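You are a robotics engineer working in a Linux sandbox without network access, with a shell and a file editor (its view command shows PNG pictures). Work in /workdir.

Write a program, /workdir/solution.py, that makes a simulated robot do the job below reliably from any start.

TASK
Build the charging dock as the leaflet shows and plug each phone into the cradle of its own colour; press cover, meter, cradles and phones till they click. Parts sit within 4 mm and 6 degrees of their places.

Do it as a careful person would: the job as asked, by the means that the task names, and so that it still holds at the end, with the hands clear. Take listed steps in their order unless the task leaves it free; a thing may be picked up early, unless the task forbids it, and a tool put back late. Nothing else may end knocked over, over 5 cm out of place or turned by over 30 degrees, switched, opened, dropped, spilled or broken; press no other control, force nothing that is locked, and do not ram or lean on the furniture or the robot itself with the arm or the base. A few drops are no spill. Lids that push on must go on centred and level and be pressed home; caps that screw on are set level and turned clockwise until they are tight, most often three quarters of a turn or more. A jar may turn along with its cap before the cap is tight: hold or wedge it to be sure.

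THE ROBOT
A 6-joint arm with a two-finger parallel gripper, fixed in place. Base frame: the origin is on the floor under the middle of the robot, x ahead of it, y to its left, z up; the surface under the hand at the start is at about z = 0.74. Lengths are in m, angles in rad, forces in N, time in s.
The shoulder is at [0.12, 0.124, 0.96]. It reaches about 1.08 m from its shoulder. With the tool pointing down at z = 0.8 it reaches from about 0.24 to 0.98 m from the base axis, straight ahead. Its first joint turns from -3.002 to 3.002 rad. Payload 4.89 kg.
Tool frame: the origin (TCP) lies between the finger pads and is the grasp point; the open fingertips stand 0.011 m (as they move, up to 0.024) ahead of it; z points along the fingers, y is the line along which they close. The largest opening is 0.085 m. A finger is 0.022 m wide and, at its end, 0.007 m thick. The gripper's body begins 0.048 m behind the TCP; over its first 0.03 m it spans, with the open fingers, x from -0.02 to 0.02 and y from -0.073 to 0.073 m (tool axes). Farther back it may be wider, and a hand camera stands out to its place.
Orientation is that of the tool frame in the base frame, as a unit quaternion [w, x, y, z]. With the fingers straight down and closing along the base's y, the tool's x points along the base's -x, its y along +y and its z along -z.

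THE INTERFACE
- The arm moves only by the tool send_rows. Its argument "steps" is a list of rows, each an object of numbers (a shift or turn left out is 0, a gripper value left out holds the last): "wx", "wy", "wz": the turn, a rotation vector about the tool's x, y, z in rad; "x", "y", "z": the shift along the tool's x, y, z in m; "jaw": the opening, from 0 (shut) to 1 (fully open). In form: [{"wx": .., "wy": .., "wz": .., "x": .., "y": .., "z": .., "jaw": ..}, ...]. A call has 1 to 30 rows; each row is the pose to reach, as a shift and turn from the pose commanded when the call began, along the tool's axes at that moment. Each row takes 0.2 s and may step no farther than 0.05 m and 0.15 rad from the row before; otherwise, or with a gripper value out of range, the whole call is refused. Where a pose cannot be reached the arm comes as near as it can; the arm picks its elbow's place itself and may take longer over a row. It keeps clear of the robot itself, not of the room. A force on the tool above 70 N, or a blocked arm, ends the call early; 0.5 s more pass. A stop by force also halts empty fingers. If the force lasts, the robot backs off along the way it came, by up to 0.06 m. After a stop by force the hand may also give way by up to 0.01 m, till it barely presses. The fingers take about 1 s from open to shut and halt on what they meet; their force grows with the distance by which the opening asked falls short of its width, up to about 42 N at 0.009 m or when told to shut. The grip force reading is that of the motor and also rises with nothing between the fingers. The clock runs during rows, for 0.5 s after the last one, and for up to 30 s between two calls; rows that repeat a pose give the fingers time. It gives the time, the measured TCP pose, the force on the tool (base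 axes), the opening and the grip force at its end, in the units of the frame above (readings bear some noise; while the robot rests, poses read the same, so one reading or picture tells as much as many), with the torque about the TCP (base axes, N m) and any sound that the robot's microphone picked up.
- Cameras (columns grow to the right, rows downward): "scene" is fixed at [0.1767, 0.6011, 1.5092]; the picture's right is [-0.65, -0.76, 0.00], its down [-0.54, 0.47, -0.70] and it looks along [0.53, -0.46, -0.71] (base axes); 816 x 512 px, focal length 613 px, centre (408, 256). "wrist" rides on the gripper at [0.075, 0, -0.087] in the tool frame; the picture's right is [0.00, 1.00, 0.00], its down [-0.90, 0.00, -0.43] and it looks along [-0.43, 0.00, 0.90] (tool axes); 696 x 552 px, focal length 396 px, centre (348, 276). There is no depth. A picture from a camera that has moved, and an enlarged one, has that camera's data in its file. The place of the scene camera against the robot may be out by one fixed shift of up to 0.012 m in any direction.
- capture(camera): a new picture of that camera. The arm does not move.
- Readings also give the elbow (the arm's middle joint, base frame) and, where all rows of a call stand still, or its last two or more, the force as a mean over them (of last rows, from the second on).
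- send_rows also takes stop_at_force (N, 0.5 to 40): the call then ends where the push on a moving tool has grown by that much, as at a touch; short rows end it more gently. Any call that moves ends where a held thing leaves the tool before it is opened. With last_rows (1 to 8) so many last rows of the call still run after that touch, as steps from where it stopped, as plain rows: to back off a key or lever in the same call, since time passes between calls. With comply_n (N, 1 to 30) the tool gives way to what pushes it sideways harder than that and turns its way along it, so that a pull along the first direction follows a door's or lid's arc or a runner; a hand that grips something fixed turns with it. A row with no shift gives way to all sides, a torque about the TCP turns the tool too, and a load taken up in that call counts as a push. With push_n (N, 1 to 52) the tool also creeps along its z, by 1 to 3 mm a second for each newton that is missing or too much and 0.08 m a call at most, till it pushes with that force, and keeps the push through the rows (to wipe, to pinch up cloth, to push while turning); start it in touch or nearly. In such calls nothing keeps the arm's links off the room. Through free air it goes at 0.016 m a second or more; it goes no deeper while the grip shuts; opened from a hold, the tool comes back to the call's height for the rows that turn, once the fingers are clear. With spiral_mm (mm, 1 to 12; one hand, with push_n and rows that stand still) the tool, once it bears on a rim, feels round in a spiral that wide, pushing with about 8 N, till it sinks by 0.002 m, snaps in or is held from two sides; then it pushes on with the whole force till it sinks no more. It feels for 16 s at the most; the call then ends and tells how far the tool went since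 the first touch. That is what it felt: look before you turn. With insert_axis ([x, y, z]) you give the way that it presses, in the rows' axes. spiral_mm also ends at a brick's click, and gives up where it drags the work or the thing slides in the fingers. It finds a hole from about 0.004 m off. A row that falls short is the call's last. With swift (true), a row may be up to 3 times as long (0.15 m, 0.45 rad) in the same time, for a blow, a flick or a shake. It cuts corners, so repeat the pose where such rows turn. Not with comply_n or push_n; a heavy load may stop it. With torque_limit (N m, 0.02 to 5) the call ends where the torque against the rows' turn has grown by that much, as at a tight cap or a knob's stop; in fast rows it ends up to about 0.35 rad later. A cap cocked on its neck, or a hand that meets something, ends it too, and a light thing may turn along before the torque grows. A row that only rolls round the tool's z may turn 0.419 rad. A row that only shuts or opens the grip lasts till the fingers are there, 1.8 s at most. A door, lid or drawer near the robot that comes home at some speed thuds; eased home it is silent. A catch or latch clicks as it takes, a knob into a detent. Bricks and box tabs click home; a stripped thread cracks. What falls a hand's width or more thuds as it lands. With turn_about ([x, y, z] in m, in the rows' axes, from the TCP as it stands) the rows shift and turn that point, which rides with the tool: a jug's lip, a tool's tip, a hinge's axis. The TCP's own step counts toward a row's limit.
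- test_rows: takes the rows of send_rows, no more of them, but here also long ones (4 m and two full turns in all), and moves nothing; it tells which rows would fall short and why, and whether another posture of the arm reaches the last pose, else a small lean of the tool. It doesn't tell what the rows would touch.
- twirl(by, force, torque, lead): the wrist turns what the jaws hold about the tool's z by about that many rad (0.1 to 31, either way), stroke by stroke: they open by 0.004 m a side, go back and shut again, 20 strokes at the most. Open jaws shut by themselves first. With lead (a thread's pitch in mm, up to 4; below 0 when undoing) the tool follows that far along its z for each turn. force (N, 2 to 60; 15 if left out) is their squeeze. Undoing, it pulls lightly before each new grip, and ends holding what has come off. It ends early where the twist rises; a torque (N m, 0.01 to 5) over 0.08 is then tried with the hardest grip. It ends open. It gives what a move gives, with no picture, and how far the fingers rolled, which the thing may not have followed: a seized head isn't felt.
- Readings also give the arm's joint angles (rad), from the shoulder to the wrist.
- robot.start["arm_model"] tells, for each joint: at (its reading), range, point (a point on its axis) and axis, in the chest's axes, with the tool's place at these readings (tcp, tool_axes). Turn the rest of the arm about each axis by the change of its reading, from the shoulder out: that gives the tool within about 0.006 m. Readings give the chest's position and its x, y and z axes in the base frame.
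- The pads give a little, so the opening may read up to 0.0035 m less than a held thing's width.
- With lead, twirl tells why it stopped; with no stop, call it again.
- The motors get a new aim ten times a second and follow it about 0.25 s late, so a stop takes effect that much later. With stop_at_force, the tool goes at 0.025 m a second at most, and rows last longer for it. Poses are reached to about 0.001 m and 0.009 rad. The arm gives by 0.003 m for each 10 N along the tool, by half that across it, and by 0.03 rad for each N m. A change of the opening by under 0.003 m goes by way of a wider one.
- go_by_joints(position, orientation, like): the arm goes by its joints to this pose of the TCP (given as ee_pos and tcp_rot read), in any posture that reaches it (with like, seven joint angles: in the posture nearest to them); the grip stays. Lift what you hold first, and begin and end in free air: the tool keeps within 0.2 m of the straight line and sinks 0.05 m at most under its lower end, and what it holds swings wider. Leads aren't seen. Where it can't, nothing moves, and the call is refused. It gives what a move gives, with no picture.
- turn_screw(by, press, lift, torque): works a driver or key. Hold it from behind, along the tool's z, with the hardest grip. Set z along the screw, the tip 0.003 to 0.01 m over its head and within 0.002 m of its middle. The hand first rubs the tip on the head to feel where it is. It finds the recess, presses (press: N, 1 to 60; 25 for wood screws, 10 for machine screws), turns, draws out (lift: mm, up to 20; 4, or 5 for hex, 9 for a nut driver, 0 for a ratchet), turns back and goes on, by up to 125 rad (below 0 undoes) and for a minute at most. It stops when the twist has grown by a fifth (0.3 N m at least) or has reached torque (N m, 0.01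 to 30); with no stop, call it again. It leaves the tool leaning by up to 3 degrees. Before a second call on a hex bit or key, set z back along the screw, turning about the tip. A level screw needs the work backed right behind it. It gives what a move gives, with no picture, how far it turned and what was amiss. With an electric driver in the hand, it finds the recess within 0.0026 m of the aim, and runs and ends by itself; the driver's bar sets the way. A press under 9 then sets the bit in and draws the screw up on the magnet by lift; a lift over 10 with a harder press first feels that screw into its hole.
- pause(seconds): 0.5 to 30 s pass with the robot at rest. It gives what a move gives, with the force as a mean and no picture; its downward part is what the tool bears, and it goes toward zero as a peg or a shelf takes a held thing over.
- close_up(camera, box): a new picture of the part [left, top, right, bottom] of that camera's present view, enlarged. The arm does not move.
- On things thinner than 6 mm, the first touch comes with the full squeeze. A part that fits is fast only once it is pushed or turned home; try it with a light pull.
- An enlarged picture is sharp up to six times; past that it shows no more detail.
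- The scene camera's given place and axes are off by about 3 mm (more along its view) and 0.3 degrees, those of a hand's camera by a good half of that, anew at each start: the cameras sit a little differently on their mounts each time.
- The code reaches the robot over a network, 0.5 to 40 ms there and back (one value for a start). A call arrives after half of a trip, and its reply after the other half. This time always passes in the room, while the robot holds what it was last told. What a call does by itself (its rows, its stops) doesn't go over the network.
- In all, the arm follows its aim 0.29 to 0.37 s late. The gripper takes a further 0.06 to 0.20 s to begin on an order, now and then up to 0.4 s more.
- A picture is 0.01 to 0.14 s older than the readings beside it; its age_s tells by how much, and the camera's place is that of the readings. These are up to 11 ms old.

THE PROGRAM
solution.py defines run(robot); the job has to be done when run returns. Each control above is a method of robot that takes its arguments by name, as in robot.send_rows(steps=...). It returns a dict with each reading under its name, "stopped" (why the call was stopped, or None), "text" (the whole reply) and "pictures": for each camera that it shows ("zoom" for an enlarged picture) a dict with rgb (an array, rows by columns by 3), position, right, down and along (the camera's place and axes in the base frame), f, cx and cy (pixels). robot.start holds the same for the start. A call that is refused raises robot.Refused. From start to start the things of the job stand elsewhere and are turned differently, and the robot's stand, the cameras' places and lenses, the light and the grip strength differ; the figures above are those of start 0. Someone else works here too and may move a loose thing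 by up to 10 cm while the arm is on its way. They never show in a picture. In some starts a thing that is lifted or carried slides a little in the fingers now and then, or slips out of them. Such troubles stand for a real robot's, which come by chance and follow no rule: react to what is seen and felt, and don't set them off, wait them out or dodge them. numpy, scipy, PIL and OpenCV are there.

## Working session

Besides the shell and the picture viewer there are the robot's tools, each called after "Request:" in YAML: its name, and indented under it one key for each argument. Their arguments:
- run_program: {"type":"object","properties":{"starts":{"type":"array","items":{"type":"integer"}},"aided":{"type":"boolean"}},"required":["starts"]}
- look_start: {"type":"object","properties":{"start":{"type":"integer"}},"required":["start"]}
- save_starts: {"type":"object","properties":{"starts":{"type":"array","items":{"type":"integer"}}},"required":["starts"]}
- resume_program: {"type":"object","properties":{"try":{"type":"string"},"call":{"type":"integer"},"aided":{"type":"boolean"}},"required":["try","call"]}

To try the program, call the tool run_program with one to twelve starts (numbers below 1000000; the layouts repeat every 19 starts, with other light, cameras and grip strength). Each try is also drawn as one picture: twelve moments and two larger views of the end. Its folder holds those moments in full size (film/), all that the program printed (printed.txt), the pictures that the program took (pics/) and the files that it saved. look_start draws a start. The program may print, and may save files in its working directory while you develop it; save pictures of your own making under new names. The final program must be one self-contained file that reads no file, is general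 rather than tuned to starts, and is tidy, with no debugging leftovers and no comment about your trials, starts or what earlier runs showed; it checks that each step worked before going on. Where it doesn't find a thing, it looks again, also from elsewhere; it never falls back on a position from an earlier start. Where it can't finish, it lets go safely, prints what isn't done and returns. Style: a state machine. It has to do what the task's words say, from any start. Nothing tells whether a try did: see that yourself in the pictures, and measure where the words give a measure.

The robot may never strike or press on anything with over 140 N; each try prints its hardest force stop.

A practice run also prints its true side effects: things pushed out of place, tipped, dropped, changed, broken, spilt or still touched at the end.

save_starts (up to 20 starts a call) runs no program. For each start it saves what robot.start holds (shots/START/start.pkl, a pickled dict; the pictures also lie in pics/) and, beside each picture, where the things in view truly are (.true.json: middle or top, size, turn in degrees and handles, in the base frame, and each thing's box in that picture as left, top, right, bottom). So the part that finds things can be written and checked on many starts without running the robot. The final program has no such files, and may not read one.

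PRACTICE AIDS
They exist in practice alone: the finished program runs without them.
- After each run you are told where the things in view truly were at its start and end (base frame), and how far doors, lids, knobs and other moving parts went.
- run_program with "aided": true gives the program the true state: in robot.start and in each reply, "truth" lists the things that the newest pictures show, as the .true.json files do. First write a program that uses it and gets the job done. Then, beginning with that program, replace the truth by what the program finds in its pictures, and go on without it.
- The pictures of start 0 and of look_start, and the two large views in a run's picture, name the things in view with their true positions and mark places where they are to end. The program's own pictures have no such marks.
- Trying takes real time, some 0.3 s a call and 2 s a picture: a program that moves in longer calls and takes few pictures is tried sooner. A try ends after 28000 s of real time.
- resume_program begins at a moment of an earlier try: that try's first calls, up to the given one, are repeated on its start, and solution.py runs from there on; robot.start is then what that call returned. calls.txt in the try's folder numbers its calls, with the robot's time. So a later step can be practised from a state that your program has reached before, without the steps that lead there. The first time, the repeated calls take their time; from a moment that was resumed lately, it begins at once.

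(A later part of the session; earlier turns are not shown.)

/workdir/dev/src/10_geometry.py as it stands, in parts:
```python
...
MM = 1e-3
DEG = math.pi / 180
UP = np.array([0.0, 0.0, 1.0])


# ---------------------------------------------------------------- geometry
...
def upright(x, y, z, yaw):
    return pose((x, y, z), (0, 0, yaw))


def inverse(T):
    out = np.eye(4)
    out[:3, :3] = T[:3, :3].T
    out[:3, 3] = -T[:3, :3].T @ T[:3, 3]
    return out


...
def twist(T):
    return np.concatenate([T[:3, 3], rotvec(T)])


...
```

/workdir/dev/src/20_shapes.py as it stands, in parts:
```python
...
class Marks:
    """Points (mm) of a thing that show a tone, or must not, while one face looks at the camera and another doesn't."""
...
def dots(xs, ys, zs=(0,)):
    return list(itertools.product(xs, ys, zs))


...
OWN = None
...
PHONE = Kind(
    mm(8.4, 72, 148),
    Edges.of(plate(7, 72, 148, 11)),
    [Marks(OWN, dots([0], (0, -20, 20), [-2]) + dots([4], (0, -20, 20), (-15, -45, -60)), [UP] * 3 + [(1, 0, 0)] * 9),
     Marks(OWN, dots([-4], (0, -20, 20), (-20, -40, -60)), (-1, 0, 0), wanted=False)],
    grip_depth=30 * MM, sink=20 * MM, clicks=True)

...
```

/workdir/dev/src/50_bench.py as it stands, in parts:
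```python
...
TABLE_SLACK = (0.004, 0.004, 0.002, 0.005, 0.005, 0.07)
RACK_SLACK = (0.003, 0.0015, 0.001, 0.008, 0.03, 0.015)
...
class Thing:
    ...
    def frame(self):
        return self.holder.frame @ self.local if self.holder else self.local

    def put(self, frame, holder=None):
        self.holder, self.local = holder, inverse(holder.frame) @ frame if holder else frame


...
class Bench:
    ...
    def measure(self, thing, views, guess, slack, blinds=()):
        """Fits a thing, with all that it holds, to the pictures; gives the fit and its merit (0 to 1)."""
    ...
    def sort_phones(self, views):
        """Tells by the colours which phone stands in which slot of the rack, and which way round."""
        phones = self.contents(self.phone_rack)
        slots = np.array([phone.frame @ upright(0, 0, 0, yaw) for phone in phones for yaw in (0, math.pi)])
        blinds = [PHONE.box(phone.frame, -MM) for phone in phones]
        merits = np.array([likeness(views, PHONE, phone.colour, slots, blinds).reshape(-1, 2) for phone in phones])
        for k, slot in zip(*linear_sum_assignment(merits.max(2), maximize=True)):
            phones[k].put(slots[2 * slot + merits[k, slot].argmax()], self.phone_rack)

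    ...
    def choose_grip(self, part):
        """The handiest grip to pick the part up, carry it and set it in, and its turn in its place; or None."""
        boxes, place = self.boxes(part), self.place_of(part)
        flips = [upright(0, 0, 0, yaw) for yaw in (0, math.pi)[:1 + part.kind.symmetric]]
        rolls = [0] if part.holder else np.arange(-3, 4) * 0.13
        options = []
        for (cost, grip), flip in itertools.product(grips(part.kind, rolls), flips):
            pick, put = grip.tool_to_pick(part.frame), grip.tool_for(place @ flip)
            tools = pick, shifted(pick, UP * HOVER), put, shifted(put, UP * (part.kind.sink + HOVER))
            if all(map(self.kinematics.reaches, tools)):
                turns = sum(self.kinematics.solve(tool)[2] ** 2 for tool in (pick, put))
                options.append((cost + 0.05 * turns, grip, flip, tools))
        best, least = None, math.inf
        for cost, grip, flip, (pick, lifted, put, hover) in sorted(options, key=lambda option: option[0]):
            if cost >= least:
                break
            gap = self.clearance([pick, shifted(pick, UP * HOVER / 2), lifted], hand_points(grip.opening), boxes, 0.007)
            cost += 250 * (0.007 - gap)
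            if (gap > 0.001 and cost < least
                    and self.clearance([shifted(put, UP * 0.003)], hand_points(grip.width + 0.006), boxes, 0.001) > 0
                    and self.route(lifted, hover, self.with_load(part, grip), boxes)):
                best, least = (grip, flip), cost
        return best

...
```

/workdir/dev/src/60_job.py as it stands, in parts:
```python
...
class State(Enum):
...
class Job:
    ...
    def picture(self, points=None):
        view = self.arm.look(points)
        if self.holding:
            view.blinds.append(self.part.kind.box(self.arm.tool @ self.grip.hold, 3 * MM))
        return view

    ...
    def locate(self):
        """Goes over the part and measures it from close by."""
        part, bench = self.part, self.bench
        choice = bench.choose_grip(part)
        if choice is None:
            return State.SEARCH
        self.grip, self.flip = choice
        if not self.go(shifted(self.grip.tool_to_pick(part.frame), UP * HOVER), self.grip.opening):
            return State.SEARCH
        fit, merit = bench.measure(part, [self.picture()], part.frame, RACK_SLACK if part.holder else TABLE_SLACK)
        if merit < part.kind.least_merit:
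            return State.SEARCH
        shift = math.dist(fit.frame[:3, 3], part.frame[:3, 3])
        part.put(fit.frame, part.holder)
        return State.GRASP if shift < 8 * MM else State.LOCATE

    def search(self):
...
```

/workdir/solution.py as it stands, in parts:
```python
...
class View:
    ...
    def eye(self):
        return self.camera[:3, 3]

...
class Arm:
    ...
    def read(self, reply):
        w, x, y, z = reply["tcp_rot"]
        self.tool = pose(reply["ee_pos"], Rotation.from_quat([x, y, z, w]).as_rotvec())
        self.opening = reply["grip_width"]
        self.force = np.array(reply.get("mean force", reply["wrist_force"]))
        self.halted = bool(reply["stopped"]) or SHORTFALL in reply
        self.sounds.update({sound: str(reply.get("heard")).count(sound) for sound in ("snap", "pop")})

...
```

View /tmp/a.png

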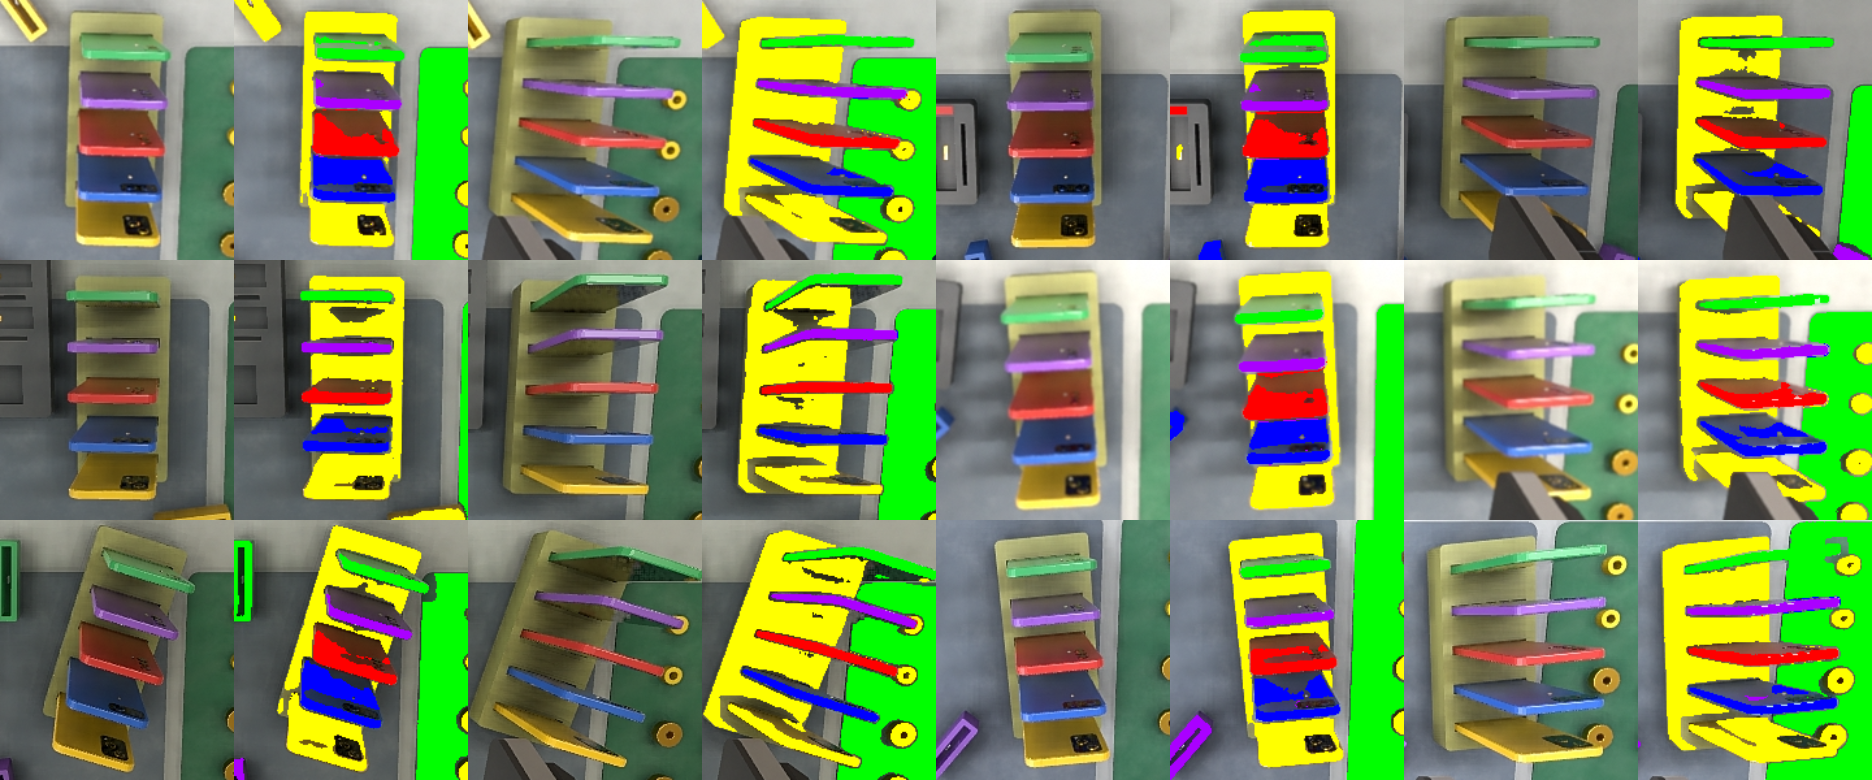

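```bash
cd /workdir/dev && python - <<'EOF'
p='/workdir/dev/src/20_shapes.py'
s=open(p).read()
s=s.replace('''    [Marks(OWN, dots([0], (0, -20, 20), [-2]) + dots([4], (0, -20, 20), (-15, -45, -60)), [UP] * 3 + [(1, 0, 0)] * 9),
     Marks(OWN, dots([-4], (0, -20, 20), (-20, -40, -60)), (-1, 0, 0), wanted=False)],
''','''    [Marks(OWN, dots([0], (0, -12, 12, -24, 24), [-1])),
     Marks(OWN, dots([4], (10, 18, 26), (-12, -20, -28)), face=(1, 0, 0)),
     Marks(OWN, dots([-4], (-10, -18, -26), (-12, -20, -28)), face=(-1, 0, 0), wanted=False)],
''')
open(p,'w').write(s)
p='/workdir/dev/src/60_job.py'
s=open(p).read()
s=s.replace('''        fit, merit = bench.measure(part, [self.picture()], part.frame, RACK_SLACK if part.holder else TABLE_SLACK)
        if merit < part.kind.least_merit:
            return State.SEARCH
        shift = math.dist(fit.frame[:3, 3], part.frame[:3, 3])
        part.put(fit.frame, part.holder)
        return State.GRASP if shift < 8 * MM else State.LOCATE
''','''        views, expected = [self.picture()], part.frame
        guesses = [expected, expected @ HALF_TURN] if part.kind is PHONE else [expected]
        fit, merit = max((bench.measure(part, views, guess, RACK_SLACK if part.holder else TABLE_SLACK)
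                          for guess in guesses), key=lambda outcome: outcome[1])
        if merit < part.kind.least_merit:
            return State.SEARCH
        part.put(fit.frame, part.holder)
        change = twist(inverse(expected) @ fit.frame)
        return State.GRASP if np.linalg.norm(change * (1, 1, 1, 0.05, 0.05, 0.05)) < 8 * MM else State.LOCATE
''')
open(p,'w').write(s)
p='/workdir/dev/src/10_geometry.py'
s=open(p).read()
s=s.replace("UP = np.array([0.0, 0.0, 1.0])\n","UP = np.array([0.0, 0.0, 1.0])\nHALF_TURN = np.diag([-1.0, -1.0, 1.0, 1.0])\n")
open(p,'w').write(s)
p='/workdir/dev/src/50_bench.py'
s=open(p).read()
s=s.replace("flips = [upright(0, 0, 0, yaw) for yaw in (0, math.pi)[:1 + part.kind.symmetric]]","flips = [np.eye(4), HALF_TURN] if part.kind.symmetric else [np.eye(4)]")
s=s.replace("[phone.frame @ upright(0, 0, 0, yaw) for phone in phones for yaw in (0, math.pi)]","[phone.frame @ flip for phone in phones for flip in (np.eye(4), HALF_TURN)]")
open(p,'w').write(s)
EOF
sh mk.sh; export OMP_NUM_THREADS=1 OPENBLAS_NUM_THREADS=1; (timeout 560 python t_plan.py 20 25 28 > /tmp/o1 2>&1 & timeout 560 python t_plan.py 30 33 22 > /tmp/o2 2>&1; wait; cat /tmp/o1 /tmp/o2 | grep -v "plan [0-9]s")
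```

```text
20 (18s) missing [] board [0.87 0.18] 0.5 BAD green phone 2 -180
    purple cradle: w 22 yaw -11 lean [ 0.   -0.26] shift [-0. -0.] 
25 (13s) missing [] board [0.94 0.2 ] -1.3 BAD green phone 2 180
    purple cradle: w 22 yaw -15 lean [ 0.   -0.39] shift [0. 0.] 
28 (14s) missing [] board [0.79 0.15] -0.6
    blue cradle: w 22 yaw 2 lean [-0. -0.] shift [ -0. -27.] 
30 (18s) missing [] board [0.88 0.16] 0.4 BAD green phone 3 -180
    purple cradle: w 22 yaw 7 lean [ 0.   -0.13] shift [ 0. 27.] 
33 (14s) missing [] board [0.88 0.28] -0.6 
22 (13s) missing [] board [ 0.88 -0.43] 1.8
    divider 1: w 70 yaw 9 lean [-0.   -0.26] shift [-0. -0.]
    divider 2: w 70 yaw 9 lean [-0.   -0.13] shift [-0.  0.] 
```

Request:
run_program:
  starts: [0,1,2,5]

```text
start 0: the program ran to its end; ended at 622 s after 490 calls; force stops 0; side effects: wd phone1 is still touched; picture: runs/019_start0/film.png
truly, at the start (base frame, m): dock base middle [0.571, 0.254, 0.752], turned 174.0 degrees; power module middle [0.802, 0.115, 0.756], turned 114.0 degrees; divider middle [0.635, -0.101, 0.787], turned -21.0 degrees; divider middle [0.667, -0.113, 0.787], turned -21.0 degrees; divider middle [0.697, -0.124, 0.787], turned -21.0 degrees; divider middle [0.727, -0.136, 0.787], turned -21.0 degrees; divider middle [0.755, -0.146, 0.787], turned -21.0 degrees; divider middle [0.784, -0.158, 0.787], turned -21.0 degrees; module cover middle [0.676, 0.079, 0.756], turned 67.0 degrees; current meter middle [0.798, 0.002, 0.75], turned 19.0 degrees; red cradle middle [0.543, 0.099, 0.754], turned -103.0 degrees; red mended phone middle [0.764, 0.488, 0.822], turned 179.0 degrees; yellow cradle middle [0.799, 0.398, 0.756], turned -93.0 degrees; yellow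 mended phone middle [0.844, 0.487, 0.822], turned 179.0 degrees; green cradle middle [0.877, -0.012, 0.756], turned -130.0 degrees; green mended phone middle [0.684, 0.489, 0.822], turned 179.0 degrees
truly, at the end (base frame, m): dock base middle [0.571, 0.254, 0.752], turned 174.0 degrees; divider middle [0.707, 0.241, 0.79], turned -6.0 degrees; divider middle [0.667, 0.245, 0.79], turned -6.0 degrees; divider middle [0.626, 0.249, 0.789], turned -6.0 degrees; divider middle [0.582, 0.253, 0.789], turned -6.0 degrees; divider middle [0.54, 0.258, 0.789], turned -6.0 degrees; divider middle [0.501, 0.262, 0.789], turned -6.0 degrees; module cover middle [0.453, 0.266, 0.776], turned 174.0 degrees; current meter middle [0.453, 0.266, 0.792], turned 175.0 degrees; red cradle middle [0.689, 0.242, 0.772], turned -6.0 degrees; red mended phone middle [0.764, 0.488, 0.822], turned 179.0 degrees; yellow cradle middle [0.647, 0.247, 0.772], turned -5.0 degrees; yellow mended phone middle [0.639, 0.249, 0.996], turned 174.0 degrees; green cradle middle [0.605, 0.251, 0.771], turned -6.0 degrees; green mended phone middle [0.605, 0.251, 0.839], turned 174.0 degrees; blue cradle middle [0.564, 0.255, 0.771], turned 174.0 degrees
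459 t=595] PRESS 
      cmd 10.5 [-2.1 -0.9 17.7 -3.2  3.1 -0.9] F [1.3 0.3 9.7]
      cmd 5.5 [-3.1 -0.8 17.6 -1.3  7.2 -1. ] F [ 1.4  0.1 20.1]
      cmd 72.0 [-2.1 -0.6 73.7 -1.3  5.2 -1.1] F [-0.   0.3 -1.2]
[462 t=598] ALIGN 
    fit m109 d= yellow phone [-0.4 -0.   0.   0.8 -9.4  3. ] merit 0.73 sup 0.88 seen 0.48
    fit m110 d= dock [ 0.2  0.2  0.  -0.2  0.1 -5.8] merit 0.30 sup 0.55 seen 0.07
[464 t=598] INSERT 
      cmd 23.0 [-2.4 -0.2 23.8 -1.4  3.8 -0.3] F [-0.8 -0.6 -1.9]
      cmd 15.5 [-2.4 -0.2 17.8 -1.4  3.8 -0.3] F [ 0.2  0.2 -0.9]
[466 t=601] PRESS 
      cmd 10.5 [-2.5 -0.1 17.5  0.6  3.9 -0.5] F [ 1.2 -1.1  8.8]
      cmd 5.5 [-3.3 -0.3 17.3  2.6  4.  -0.7] F [ 1.8 -0.  20.2]
      cmd 72.0 [-1.9 -0.4 74.  -1.4  3.8 -0.3] F [ 1.2 -0.4 -0.7]
[469 t=604] ALIGN 
    fit m111 d= yellow phone [ 0.   0.   0.  -0.5 -4.  -2.6] merit 0.66 sup 0.80 seen 0.48
    fit m112 d= dock [ 0.2 -0.1 -0.   0.  -0.3  0.1] merit 0.23 sup 0.44 seen 0.06
[471 t=604] INSERT 
      cmd 23.0 [-2.3 -1.  24.6 -3.8 -0.2 -2.7] F [ 0.7 -0.1 -1.1]
      cmd 15.5 [-2.6 -0.6 17.7 -1.9  0.1 -3. ] F [ 0.1 -0.4  1.6]
[473 t=607] PRESS 
      cmd 10.5 [-2.6 -0.8 17.5 -1.9  0.1 -3. ] F [ 1.7 -0.5 10.6]
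      cmd 5.5 [-3.4 -0.5 17.3  2.   2.2 -3.4] F [ 0.3  0.2 20.9]
      cmd 72.0 [-1.7 -1.7 73.7 -1.9  0.1 -3. ] F [-0.7  0.7 -2.4]
[476 t=610] ALIGN 
    fit m113 d= yellow phone [-0.2 -0.   0.   0.1 -4.8 -1.8] merit 0.70 sup 0.84 seen 0.48
    fit m114 d= dock [ 0.4 -0.2  0.1 -0.  -0.2 -1.5] merit 0.25 sup 0.47 seen 0.05
[478 t=610] INSERT 
      cmd 23.0 [-1.6 -2.  25.2 -3.7 -4.7 -3.1] F [-0.1  1.  -1.4]
      cmd 15.5 [-1.7 -1.7 17.7 -1.7 -4.6 -3.3] F [ 0.3  0.5 -1.2]
[480 t=613] PRESS 
      cmd 10.5 [-1.7 -1.9 17.6 -4.   1.3 -3.1] F [ 1.3 -1.6 10.9]
      cmd 5.5 [-3.3 -1.6 17.5 -4.2  5.2 -3.1] F [ 1.7 -0.7 20.4]
      cmd 72.0 [-1.  -1.3 72.7  0.   1.5 -3.5] F [-0.4 -0.  -1.2]
[483 t=616] ALIGN 
    fit m115 d= yellow phone [ -0.3   0.   -0.    0.  -11.4   1.2] merit 0.69 sup 0.84 seen 0.47
    fit m116 d= dock [-0.7 -0.  -0.   0.  -0.1  4.9] merit 0.13 sup 0.46 seen 0.06
[485 t=616] INSERT 
      cmd 23.0 [-1.1 -1.4 23.3 -2.   2.  -1. ] F [ 0.3 -0.3 -2.1]
      cmd 15.5 [-0.9 -0.4 17.7 -2.   2.  -1. ] F [-0.1 -0.3  3.1]
[487 t=619] PRESS 
      cmd 10.5 [-1.2 -0.4 17.6 -3.7 -0.1  1.2] F [ 1.7 -0.2 13.3]
      cmd 72.0 [-1.1 -0.6 73.7 -1.9  0.  -1. ] F [-0.3  0.5 -2.1]
[489 t=621] FINISH 
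Not done: yellow phone, red phone
Unsure: no click was heard for the yellow cradle

start 1: the program ran to its end; ended at 165 s after 83 calls; force stops 0; side effects: none; picture: runs/019_start1/film.png
truly, at the start (base frame, m): dock base middle [0.64, 0.195, 0.753], turned -90.0 degrees; power module middle [0.78, 0.121, 0.756], turned 23.0 degrees; divider middle [0.565, -0.12, 0.787], turned 4.0 degrees; divider middle [0.6, -0.118, 0.787], turned 4.0 degrees; divider middle [0.632, -0.116, 0.787], turned 4.0 degrees; divider middle [0.664, -0.114, 0.787], turned 4.0 degrees; divider middle [0.693, -0.112, 0.787], turned 4.0 degrees; divider middle [0.725, -0.11, 0.787], turned 4.0 degrees; module cover middle [0.577, -0.023, 0.756], turned -87.0 degrees; current meter middle [0.649, -0.003, 0.75], turned 169.0 degrees; red cradle middle [0.816, 0.331, 0.756], turned -5.0 degrees; red mended phone middle [0.621, 0.499, 0.821], turned 178.0 degrees; yellow cradle middle [0.507, 0.397, 0.754], turned 126.0 degrees; yellow mended phone middle [0.701, 0.497, 0.822], turned 178.0 degrees; green cradle middle [0.423, 0.184, 0.754], turned -172.0 degrees; green mended phone middle [0.541, 0.501, 0.821], turned 178.0 degrees
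truly, at the end (base frame, m): dock base middle [0.64, 0.195, 0.753], turned -90.0 degrees; power module middle [0.639, 0.077, 0.768], turned -90.0 degrees; divider middle [0.565, -0.12, 0.787], turned 4.0 degrees; divider middle [0.6, -0.118, 0.787], turned 4.0 degrees; divider middle [0.632, -0.116, 0.787], turned 4.0 degrees; divider middle [0.664, -0.114, 0.787], turned 4.0 degrees; divider middle [0.693, -0.112, 0.787], turned 4.0 degrees; divider middle [0.725, -0.11, 0.787], turned 4.0 degrees; module cover middle [0.64, 0.077, 0.778], turned -90.0 degrees; current meter middle [0.649, -0.003, 0.75], turned 169.0 degrees; red cradle middle [0.816, 0.331, 0.756], turned -5.0 degrees; red mended phone middle [0.621, 0.499, 0.821], turned 178.0 degrees; yellow cradle middle [0.507, 0.397, 0.754], turned 126.0 degrees; yellow mended phone middle [0.701, 0.497, 0.822], turned 178.0 degrees; green cradle middle [0.423, 0.184, 0.754], turned -172.0 degrees; green mended phone middle [0.541, 0.501, 0.821], turned 178.0 degrees
 2.6 -1.7  3.6] F [-0.5 -0.2 -0.8]
      cmd 13.5 [ 0.8  0.2 14.6  1.2 -3.1  3.6] F [-0.8  1.2 -0.5]
[49 t=93] PRESS 
      cmd 8.5 [ 0.5  0.4  9.   1.2 -3.1  3.6] F [ 0.5 -0.6  0.4]
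      cmd 3.5 [ 0.7  0.4  4.   1.2 -3.1  3.6] F [-0.5 -0.   0.2]
      cmd 0.5 [ 0.5  0.5  0.6  1.2 -3.1  3.6] F [-0.1  0.3  1.9]
      >> ['heard: snap']
      cmd -1.0 [ 0.8 -0.  -0.4  1.2 -8.8  0.8] F [2.7 1.8 0.1]
[53 t=96] RELEASE 
      cmd -1.0 [ 0.6 -0.2 -1.3 -4.4 -0.3  0.8] F [ 0.1 -0.1  0.8]
[55 t=99] CHECK 
    fit m009 d= dock [-0.1 -0.1  0.1  0.1 -0.1 -1.3] merit 0.81 sup 0.99 seen 0.24
    fit m010 d= cover [ 0.1  0.2 -0.   2.5 -3.5  0. ] merit 0.98 sup 1.00 seen 0.78
[56 t=99] LOCATE meter
    fit m011 d= meter [ 0.5  1.  -0.9  0.3  0.   0.4] merit 0.38 sup 0.39 seen 0.78
    grip w 30 yaw -101 roll 0.00 pitch 0.00 at [649.7  -2.  758.7]
[58 t=101] SEARCH 
    search meter True [649.2  -3.1 758. ]
[60 t=106] LOCATE meter
    fit m012 d= meter [ 0.1  0.4 -0.8  0.3 -0.  16.4] merit 0.39 sup 0.40 seen 0.78
    grip w 30 yaw -102 roll 0.00 pitch -0.00 at [649.2  -3.1 758. ]
[62 t=112] SEARCH 
    search meter True [649.6  -2.9 758. ]
[64 t=117] LOCATE meter
    fit m013 d= meter [ 0.5 -0.  -0.5  0.4  0.1 -2. ] merit 0.38 sup 0.39 seen 0.78
    grip w 30 yaw -101 roll 0.00 pitch -0.00 at [649.6  -2.9 758. ]
[66 t=122] SEARCH 
    search meter True [649.3  -3.  758.1]
[68 t=127] LOCATE meter
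    fit m014 d= meter [ 0.1  0.1 -0.9  0.5 -0.  -0.3] merit 0.42 sup 0.42 seen 0.78
    grip w 30 yaw -101 roll 0.00 pitch -0.00 at [649.3  -3.  758.1]
[70 t=133] SEARCH 
    search meter True [648.9  -3.  758. ]
[72 t=138] LOCATE meter
    fit m015 d= meter [-0.  -0.3 -0.4  0.4 -0.  30.5] merit 0.43 sup 0.44 seen 0.78
    grip w 30 yaw -102 roll 0.00 pitch -0.00 at [648.9  -3.  758. ]
[74 t=143] SEARCH 
    search meter True [649.   -3.  758.1]
[76 t=148] LOCATE meter
    fit m016 d= meter [ 0.1 -0.2 -1.   0.4  0.   7.1] merit 0.47 sup 0.48 seen 0.78
    grip w 30 yaw -101 roll 0.00 pitch -0.00 at [649.   -3.  758.1]
[78 t=154] SEARCH 
    search meter True [648.9  -3.1 758.1]
[80 t=159] LOCATE meter
    fit m017 d= meter [-0.3 -0.4 -0.8  0.5  0.  -1.1] merit 0.45 sup 0.46 seen 0.78
    grip w 30 yaw -101 roll 0.00 pitch -0.00 at [648.9  -3.1 758.1]
[82 t=164] FINISH 
Not done: meter, purple cradle, blue cradle, green cradle, yellow cradle, red cradle, divider 1, divider 2, divider 3, divider 4, divider 5, divider 6, purple phone, blue phone, green phone, yellow phone, red phone

start 2: the program ran to its end; ended at 541 s after 444 calls; force stops 0; side effects: wd phone2 is still touched; picture: runs/019_start2/film.png
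truly, at the start (base frame, m): dock base middle [0.457, 0.2, 0.752], turned 5.0 degrees; power module middle [0.72, -0.09, 0.755], turned 177.0 degrees; divider middle [0.451, -0.068, 0.786], turned 35.0 degrees; divider middle [0.48, -0.048, 0.786], turned 35.0 degrees; divider middle [0.506, -0.029, 0.786], turned 35.0 degrees; divider middle [0.529, -0.012, 0.787], turned 35.0 degrees; divider middle [0.555, 0.006, 0.787], turned 35.0 degrees; divider middle [0.581, 0.025, 0.787], turned 35.0 degrees; module cover middle [0.72, 0.151, 0.756], turned -61.0 degrees; current meter middle [0.632, 0.313, 0.75], turned 95.0 degrees; red cradle middle [0.719, 0.304, 0.756], turned 166.0 degrees; red mended phone middle [0.568, 0.601, 0.822], turned 165.0 degrees; yellow cradle middle [0.516, 0.384, 0.756], turned 177.0 degrees; yellow mended phone middle [0.646, 0.581, 0.822], turned 165.0 degrees; green cradle middle [0.828, 0.051, 0.754], turned 111.0 degrees; green mended phone middle [0.491, 0.621, 0.822], turned 165.0 degrees
truly, at the end (base frame, m): dock base middle [0.457, 0.2, 0.752], turned 5.0 degrees; divider middle [0.526, 0.206, 0.79], turned 5.0 degrees; divider middle [0.485, 0.202, 0.789], turned 5.0 degrees; divider middle [0.44, 0.198, 0.789], turned 5.0 degrees; divider middle [0.398, 0.194, 0.789], turned 5.0 degrees; divider middle [0.356, 0.19, 0.788], turned 5.0 degrees; divider middle [0.316, 0.187, 0.788], turned 5.0 degrees; module cover middle [0.574, 0.211, 0.778], turned 5.0 degrees; current meter middle [0.574, 0.211, 0.794], turned 5.0 degrees; red cradle middle [0.338, 0.189, 0.77], turned -175.0 degrees; red mended phone middle [0.568, 0.601, 0.822], turned 165.0 degrees; yellow cradle middle [0.38, 0.193, 0.771], turned -175.0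 degrees; yellow mended phone middle [0.646, 0.581, 0.822], turned 165.0 degrees; green cradle middle [0.422, 0.197, 0.771], turned -175.0 degrees; green mended phone middle [0.42, 0.196, 0.989], turned 9.0 degrees; blue cradle middle [0.463, 0.2, 0.771], turned 5.0 degrees
.4 -1.5]
      cmd 15.5 [ 1.5  0.5 22.1 -5.2  0.1  0.3] F [ 0.9  1.9 12.8]
      cmd 23.0 [-0.1  0.8 23.  -1.2  1.9  0.4] F [ 0.   0.5 -1.8]
      cmd 15.5 [ 0.6  0.8 22.2 -1.2  1.9  0.4] F [-0.7  3.1 15.6]
      cmd 23.0 [-1.   0.9 23.7 -1.1  3.9  0.4] F [-0.6 -1.2 -1.9]
      cmd 15.5 [ 0.5  0.7 22.2 -1.2  1.9  0.4] F [-0.8  1.7 12.3]
      cmd 72.0 [-0.7  0.2 72.2 -1.1  3.9  0.4] F [ 0.2  0.6 -1.6]
[416 t=520] ALIGN 
    fit m105 d= green phone [ 0.4  1.1  0.3 -0.6 52.2 -0.4] merit 0.72 sup 0.84 seen 0.58
    fit m106 d= dock [ 0.   0.1  0.  -0.  -0.2  0.4] merit 0.70 sup 0.82 seen 0.17
[418 t=520] INSERT 
      cmd 23.0 [ 0.4  0.1 22.8 -3.7  0.3  0.6] F [ 0.8  0.1 -2.2]
      cmd 15.5 [ 2.2  0.3 22.1 -5.8 -3.7  0.5] F [ 0.   2.1 14.3]
      cmd 23.0 [ 0.3 -0.1 23.3 -3.7  0.3  0.6] F [-0.1 -0.8 -1.7]
      cmd 15.5 [ 2.  -0.3 21.9 -7.8 -3.6  0.5] F [ 0.9  1.8 14.4]
      cmd 23.0 [-0.  -0.4 22.6 -3.7  0.3  0.6] F [-0.6 -0.8 -1.5]
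      cmd 15.5 [ 1.8 -0.7 21.7 -7.6 -1.5 -1.6] F [ 1.3  1.9 12.8]
      cmd 72.0 [ 0.1  0.6 72.6 -3.7  0.3  0.6] F [ 0.3 -0.3 -1.3]
[425 t=526] ALIGN 
    fit m107 d= green phone [  0.3   0.3   0.6  -5.5  19.2 -10.2] merit 0.63 sup 0.73 seen 0.58
    fit m108 d= dock [ 0.1 -0.1  0.1  0.   0.1 -1.3] merit 0.66 sup 0.78 seen 0.16
[427 t=526] INSERT 
      cmd 23.0 [ 0.5  0.3 23.3 -0.2 -1.3  1.8] F [-0.8 -0.4 -2. ]
      cmd 15.5 [ 1.7  0.3 22.5 -4.3 -3.2  1.6] F [ 0.6  1.1 13.6]
      cmd 23.0 [ 0.3  0.2 22.8 -0.2 -1.3  1.8] F [-0.2 -0.2 -1.8]
      cmd 15.5 [ 1.8 -0.4 22.4 -6.3 -3.1  1.5] F [ 1.   2.2 14.1]
      cmd 23.0 [ 0.   0.5 23.  -2.2  0.9  1.7] F [ 0.2  0.3 -1.6]
      cmd 15.5 [ 1.8  0.5 22.5 -4.3 -3.2  1.6] F [ 0.7  1.9 12.4]
      cmd 72.0 [ 1.  -0.4 72.8 -2.2  0.9  1.7] F [-0.2 -0.3 -2.4]
[434 t=533] ALIGN 
    fit m109 d= green phone [ 0.   0.4  0.6  0.2 34.5 -6.7] merit 0.61 sup 0.71 seen 0.58
    fit m110 d= dock [-0.   0.1  0.  -0.   0.2  0.5] merit 0.67 sup 0.79 seen 0.16
[436 t=533] INSERT 
      cmd 23.0 [ 1.  -0.3 23.8 -1.6 -1.2  5.9] F [-0.9  0.1 -1.8]
      cmd 15.5 [ 2.5 -0.1 21.4  0.4 -3.2  4. ] F [ 0.3 -0.2 11.6]
      cmd 23.0 [ 0.  -0.4 23.2 -3.6 -1.2  5.7] F [ 0.1 -0.1 -0.6]
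      cmd 15.5 [ 2.2 -0.6 22.  -9.7 -5.   5.2] F [ 0.8  1.1 14.5]
      cmd 23.0 [ 0.3 -0.4 22.9 -3.6 -1.2  5.7] F [-0.4  0.   0.1]
      cmd 15.5 [ 1.4 -0.4 22.1 -5.5 -1.1  3.6] F [ 0.4  2.2 12.7]
      cmd 72.0 [-0.3 -0.6 73.  -3.4  0.8  3.8] F [-1.  -0.6 -2. ]
[443 t=540] FINISH 
Not done: green phone, yellow phone, red phone

start 5: the program ran to its end; ended at 566 s after 403 calls; force stops 0; side effects: none; picture: runs/019_start5/film.png
truly, at the start (base frame, m): dock base middle [0.59, 0.095, 0.753], turned -90.0 degrees; power module middle [0.715, 0.031, 0.756], turned -101.0 degrees; divider middle [0.596, -0.213, 0.787], turned 22.0 degrees; divider middle [0.628, -0.201, 0.787], turned 22.0 degrees; divider middle [0.658, -0.189, 0.787], turned 22.0 degrees; divider middle [0.688, -0.177, 0.787], turned 22.0 degrees; divider middle [0.715, -0.166, 0.787], turned 22.0 degrees; divider middle [0.745, -0.155, 0.787], turned 22.0 degrees; module cover middle [0.758, -0.043, 0.756], turned 111.0 degrees; current meter middle [0.789, 0.177, 0.75], turned -30.0 degrees; red cradle middle [0.392, 0.157, 0.754], turned 47.0 degrees; red mended phone middle [0.581, 0.375, 0.821], turned 171.0 degrees; yellow cradle middle [0.758, 0.417, 0.756], turned -76.0 degrees; yellow mended phone middle [0.66, 0.363, 0.822], turned 171.0 degrees; green cradle middle [0.705, 0.144, 0.756], turned 24.0 degrees; green mended phone middle [0.502, 0.387, 0.821], turned 171.0 degrees
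truly, at the end (base frame, m): dock base middle [0.589, 0.095, 0.753], turned -90.0 degrees; divider middle [0.589, 0.024, 0.79], turned -90.0 degrees; divider middle [0.589, 0.067, 0.79], turned -90.0 degrees; divider middle [0.588, 0.11, 0.79], turned -90.0 degrees; divider middle [0.589, 0.151, 0.79], turned 90.0 degrees; divider middle [0.588, 0.192, 0.79], turned 90.0 degrees; divider middle [0.589, 0.235, 0.79], turned 90.0 degrees; module cover middle [0.589, -0.023, 0.778], turned -90.0 degrees; current meter middle [0.589, -0.023, 0.794], turned -90.0 degrees; red cradle middle [0.589, 0.214, 0.772], turned 90.0 degrees; red mended phone middle [0.589, 0.214, 0.84], turned -90.0 degrees; yellow cradle middle [0.589, 0.172, 0.772], turned -90.0 degrees; yellow mended phone middle [0.589, 0.172, 0.84], turned -91.0 degrees; green cradle middle [0.589, 0.13, 0.772], turned 90.0 degrees; green mended phone middle [0.589, 0.13, 0.84], turned -90.0 degrees; blue cradle middle [0.589, 0.088, 0.772], turned -90.0 degrees
-0.2 -0.4]
      >> ['heard: snap']
      mend [652.5 172.4 798.1] [0.4 0.1 1.9]
      mend [673.6 171.1 857.3] [ 0.7 -0.6 -0.3]
[369 t=521] LOCATE red phone
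    fit m097 d= red phone [ 1.3  0.5 -0.8  0.7 22.8 -0.9] merit 0.83 sup 0.97 seen 0.46
    fit m098 d= red phone [ -1.3  -0.5  -0.8  -0.8 -22.8  -0.9] merit 0.16 sup 0.97 seen 0.46
    grip w 72 yaw -9 roll 0.00 pitch -0.02 at [581.2 374.5 894.5]
[371 t=524] GRASP 
      grip 72.0 F 39 [0.1 0.  0.1]
[375 t=530] CARRY 
[376 t=535] ALIGN 
    fit m099 d= red phone [ -1.    0.7  -2.   -0.1 -16.6  -4.3] merit 0.75 sup 0.87 seen 0.61
    fit m100 d= dock [ 0.1 -0.1 -0.  -0.   0.1 -1.5] merit 0.80 sup 0.93 seen 0.14
[378 t=535] INSERT 
      cmd 23.0 [ 2.2 -0.4 24.2  2.4 -1.9  2. ] F [-0.2  0.1 -1.6]
      cmd 15.5 [ 2.7 -0.4 17.  -0.4 -1.9  2. ] F [-0.2 -0.1  2.7]
[380 t=538] PRESS 
      cmd 10.5 [ 2.6 -0.3 16.9 -3.2 -1.9  2. ] F [ 1.  -1.7 14.1]
      cmd 72.0 [ 1.2  0.  71.4  2.4 -1.9  2. ] F [ 0.6  0.1 -0.7]
[382 t=540] ALIGN 
    fit m101 d= red phone [-0.1  0.1 -0.1 -4.  -5.8  3. ] merit 0.66 sup 0.78 seen 0.61
    fit m102 d= dock [ 0.1  0.  -0.1 -0.2 -0.2 -0.1] merit 0.78 sup 0.93 seen 0.15
[384 t=540] INSERT 
      cmd 23.0 [ 2.2 -0.1 23.1  2.9 -0.4  5.1] F [-0.3  0.5 -1.3]
      cmd 15.5 [ 1.4  0.  16.1  1.5  3.8  5.1] F [-1.3 -1.   0. ]
[386 t=543] PRESS 
      cmd 10.5 [ 0.   0.7 10.5  1.5  3.8  5.1] F [-1.8 -0.5 -1.6]
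      cmd 5.5 [-0.3 -0.4  6.5  2.9  8.1  5.1] F [-2.6  0.7 -0. ]
      cmd 0.5 [-0.1 -0.3  2.7  1.4 12.3  5.1] F [-3.1  0.6  0.1]
      cmd -1.0 [-0.1 -0.3  1.3  1.5  6.6  5.1] F [-1.9 -0.5 -0.8]
      cmd -2.5 [ 0.2 -0.1 -1.1  2.9  8.1  5.1] F [-2.3 -0.2 -1.5]
      cmd -4.0 [ 0.1 -0.2 -1.7 -2.8  8.1  5.2] F [-2.5 -1.5  0.3]
      >> ['heard: snap, pop']
      cmd -5.5 [ 0.4 -0.9 -2.7 -4.2  3.8  5.2] F [-1.4 -0.6  3.7]
[393 t=549] RELEASE 
      cmd -5.5 [ 0.2 -1.  -2.7 -5.6  5.2  5.2] F [-0.1  0.2  0. ]
[395 t=553] CHECK 
    fit m103 d= dock [-0.1 -0.1  0.1 -0.2 -0.4  0.4] merit 0.74 sup 0.91 seen 0.12
    fit m104 d= red phone [-1.5  0.3 -1.6 -2.6  8.9 -2.1] merit 0.71 sup 0.82 seen 0.43
[396 t=553] MEND 
      mend [674.8 211.6 856.8] [0.  0.5 0.3]
      mend [652.9 210.8 807.4] [-0.1  0.5  0.8]
      mend [652.6 211.7 802. ] [ 0.5 -0.4 -0.5]
      mend [652.6 212.  799.6] [0.1 0.1 0.9]
      >> ['heard: snap']
      mend [652.7 211.8 797.8] [ 0.3 -0.4  0.6]
      mend [672.3 212.8 857.7] [ 0.6 -0.1 -0.4]
[402 t=565] FINISH 
The dock is built and the phones are plugged in.
```

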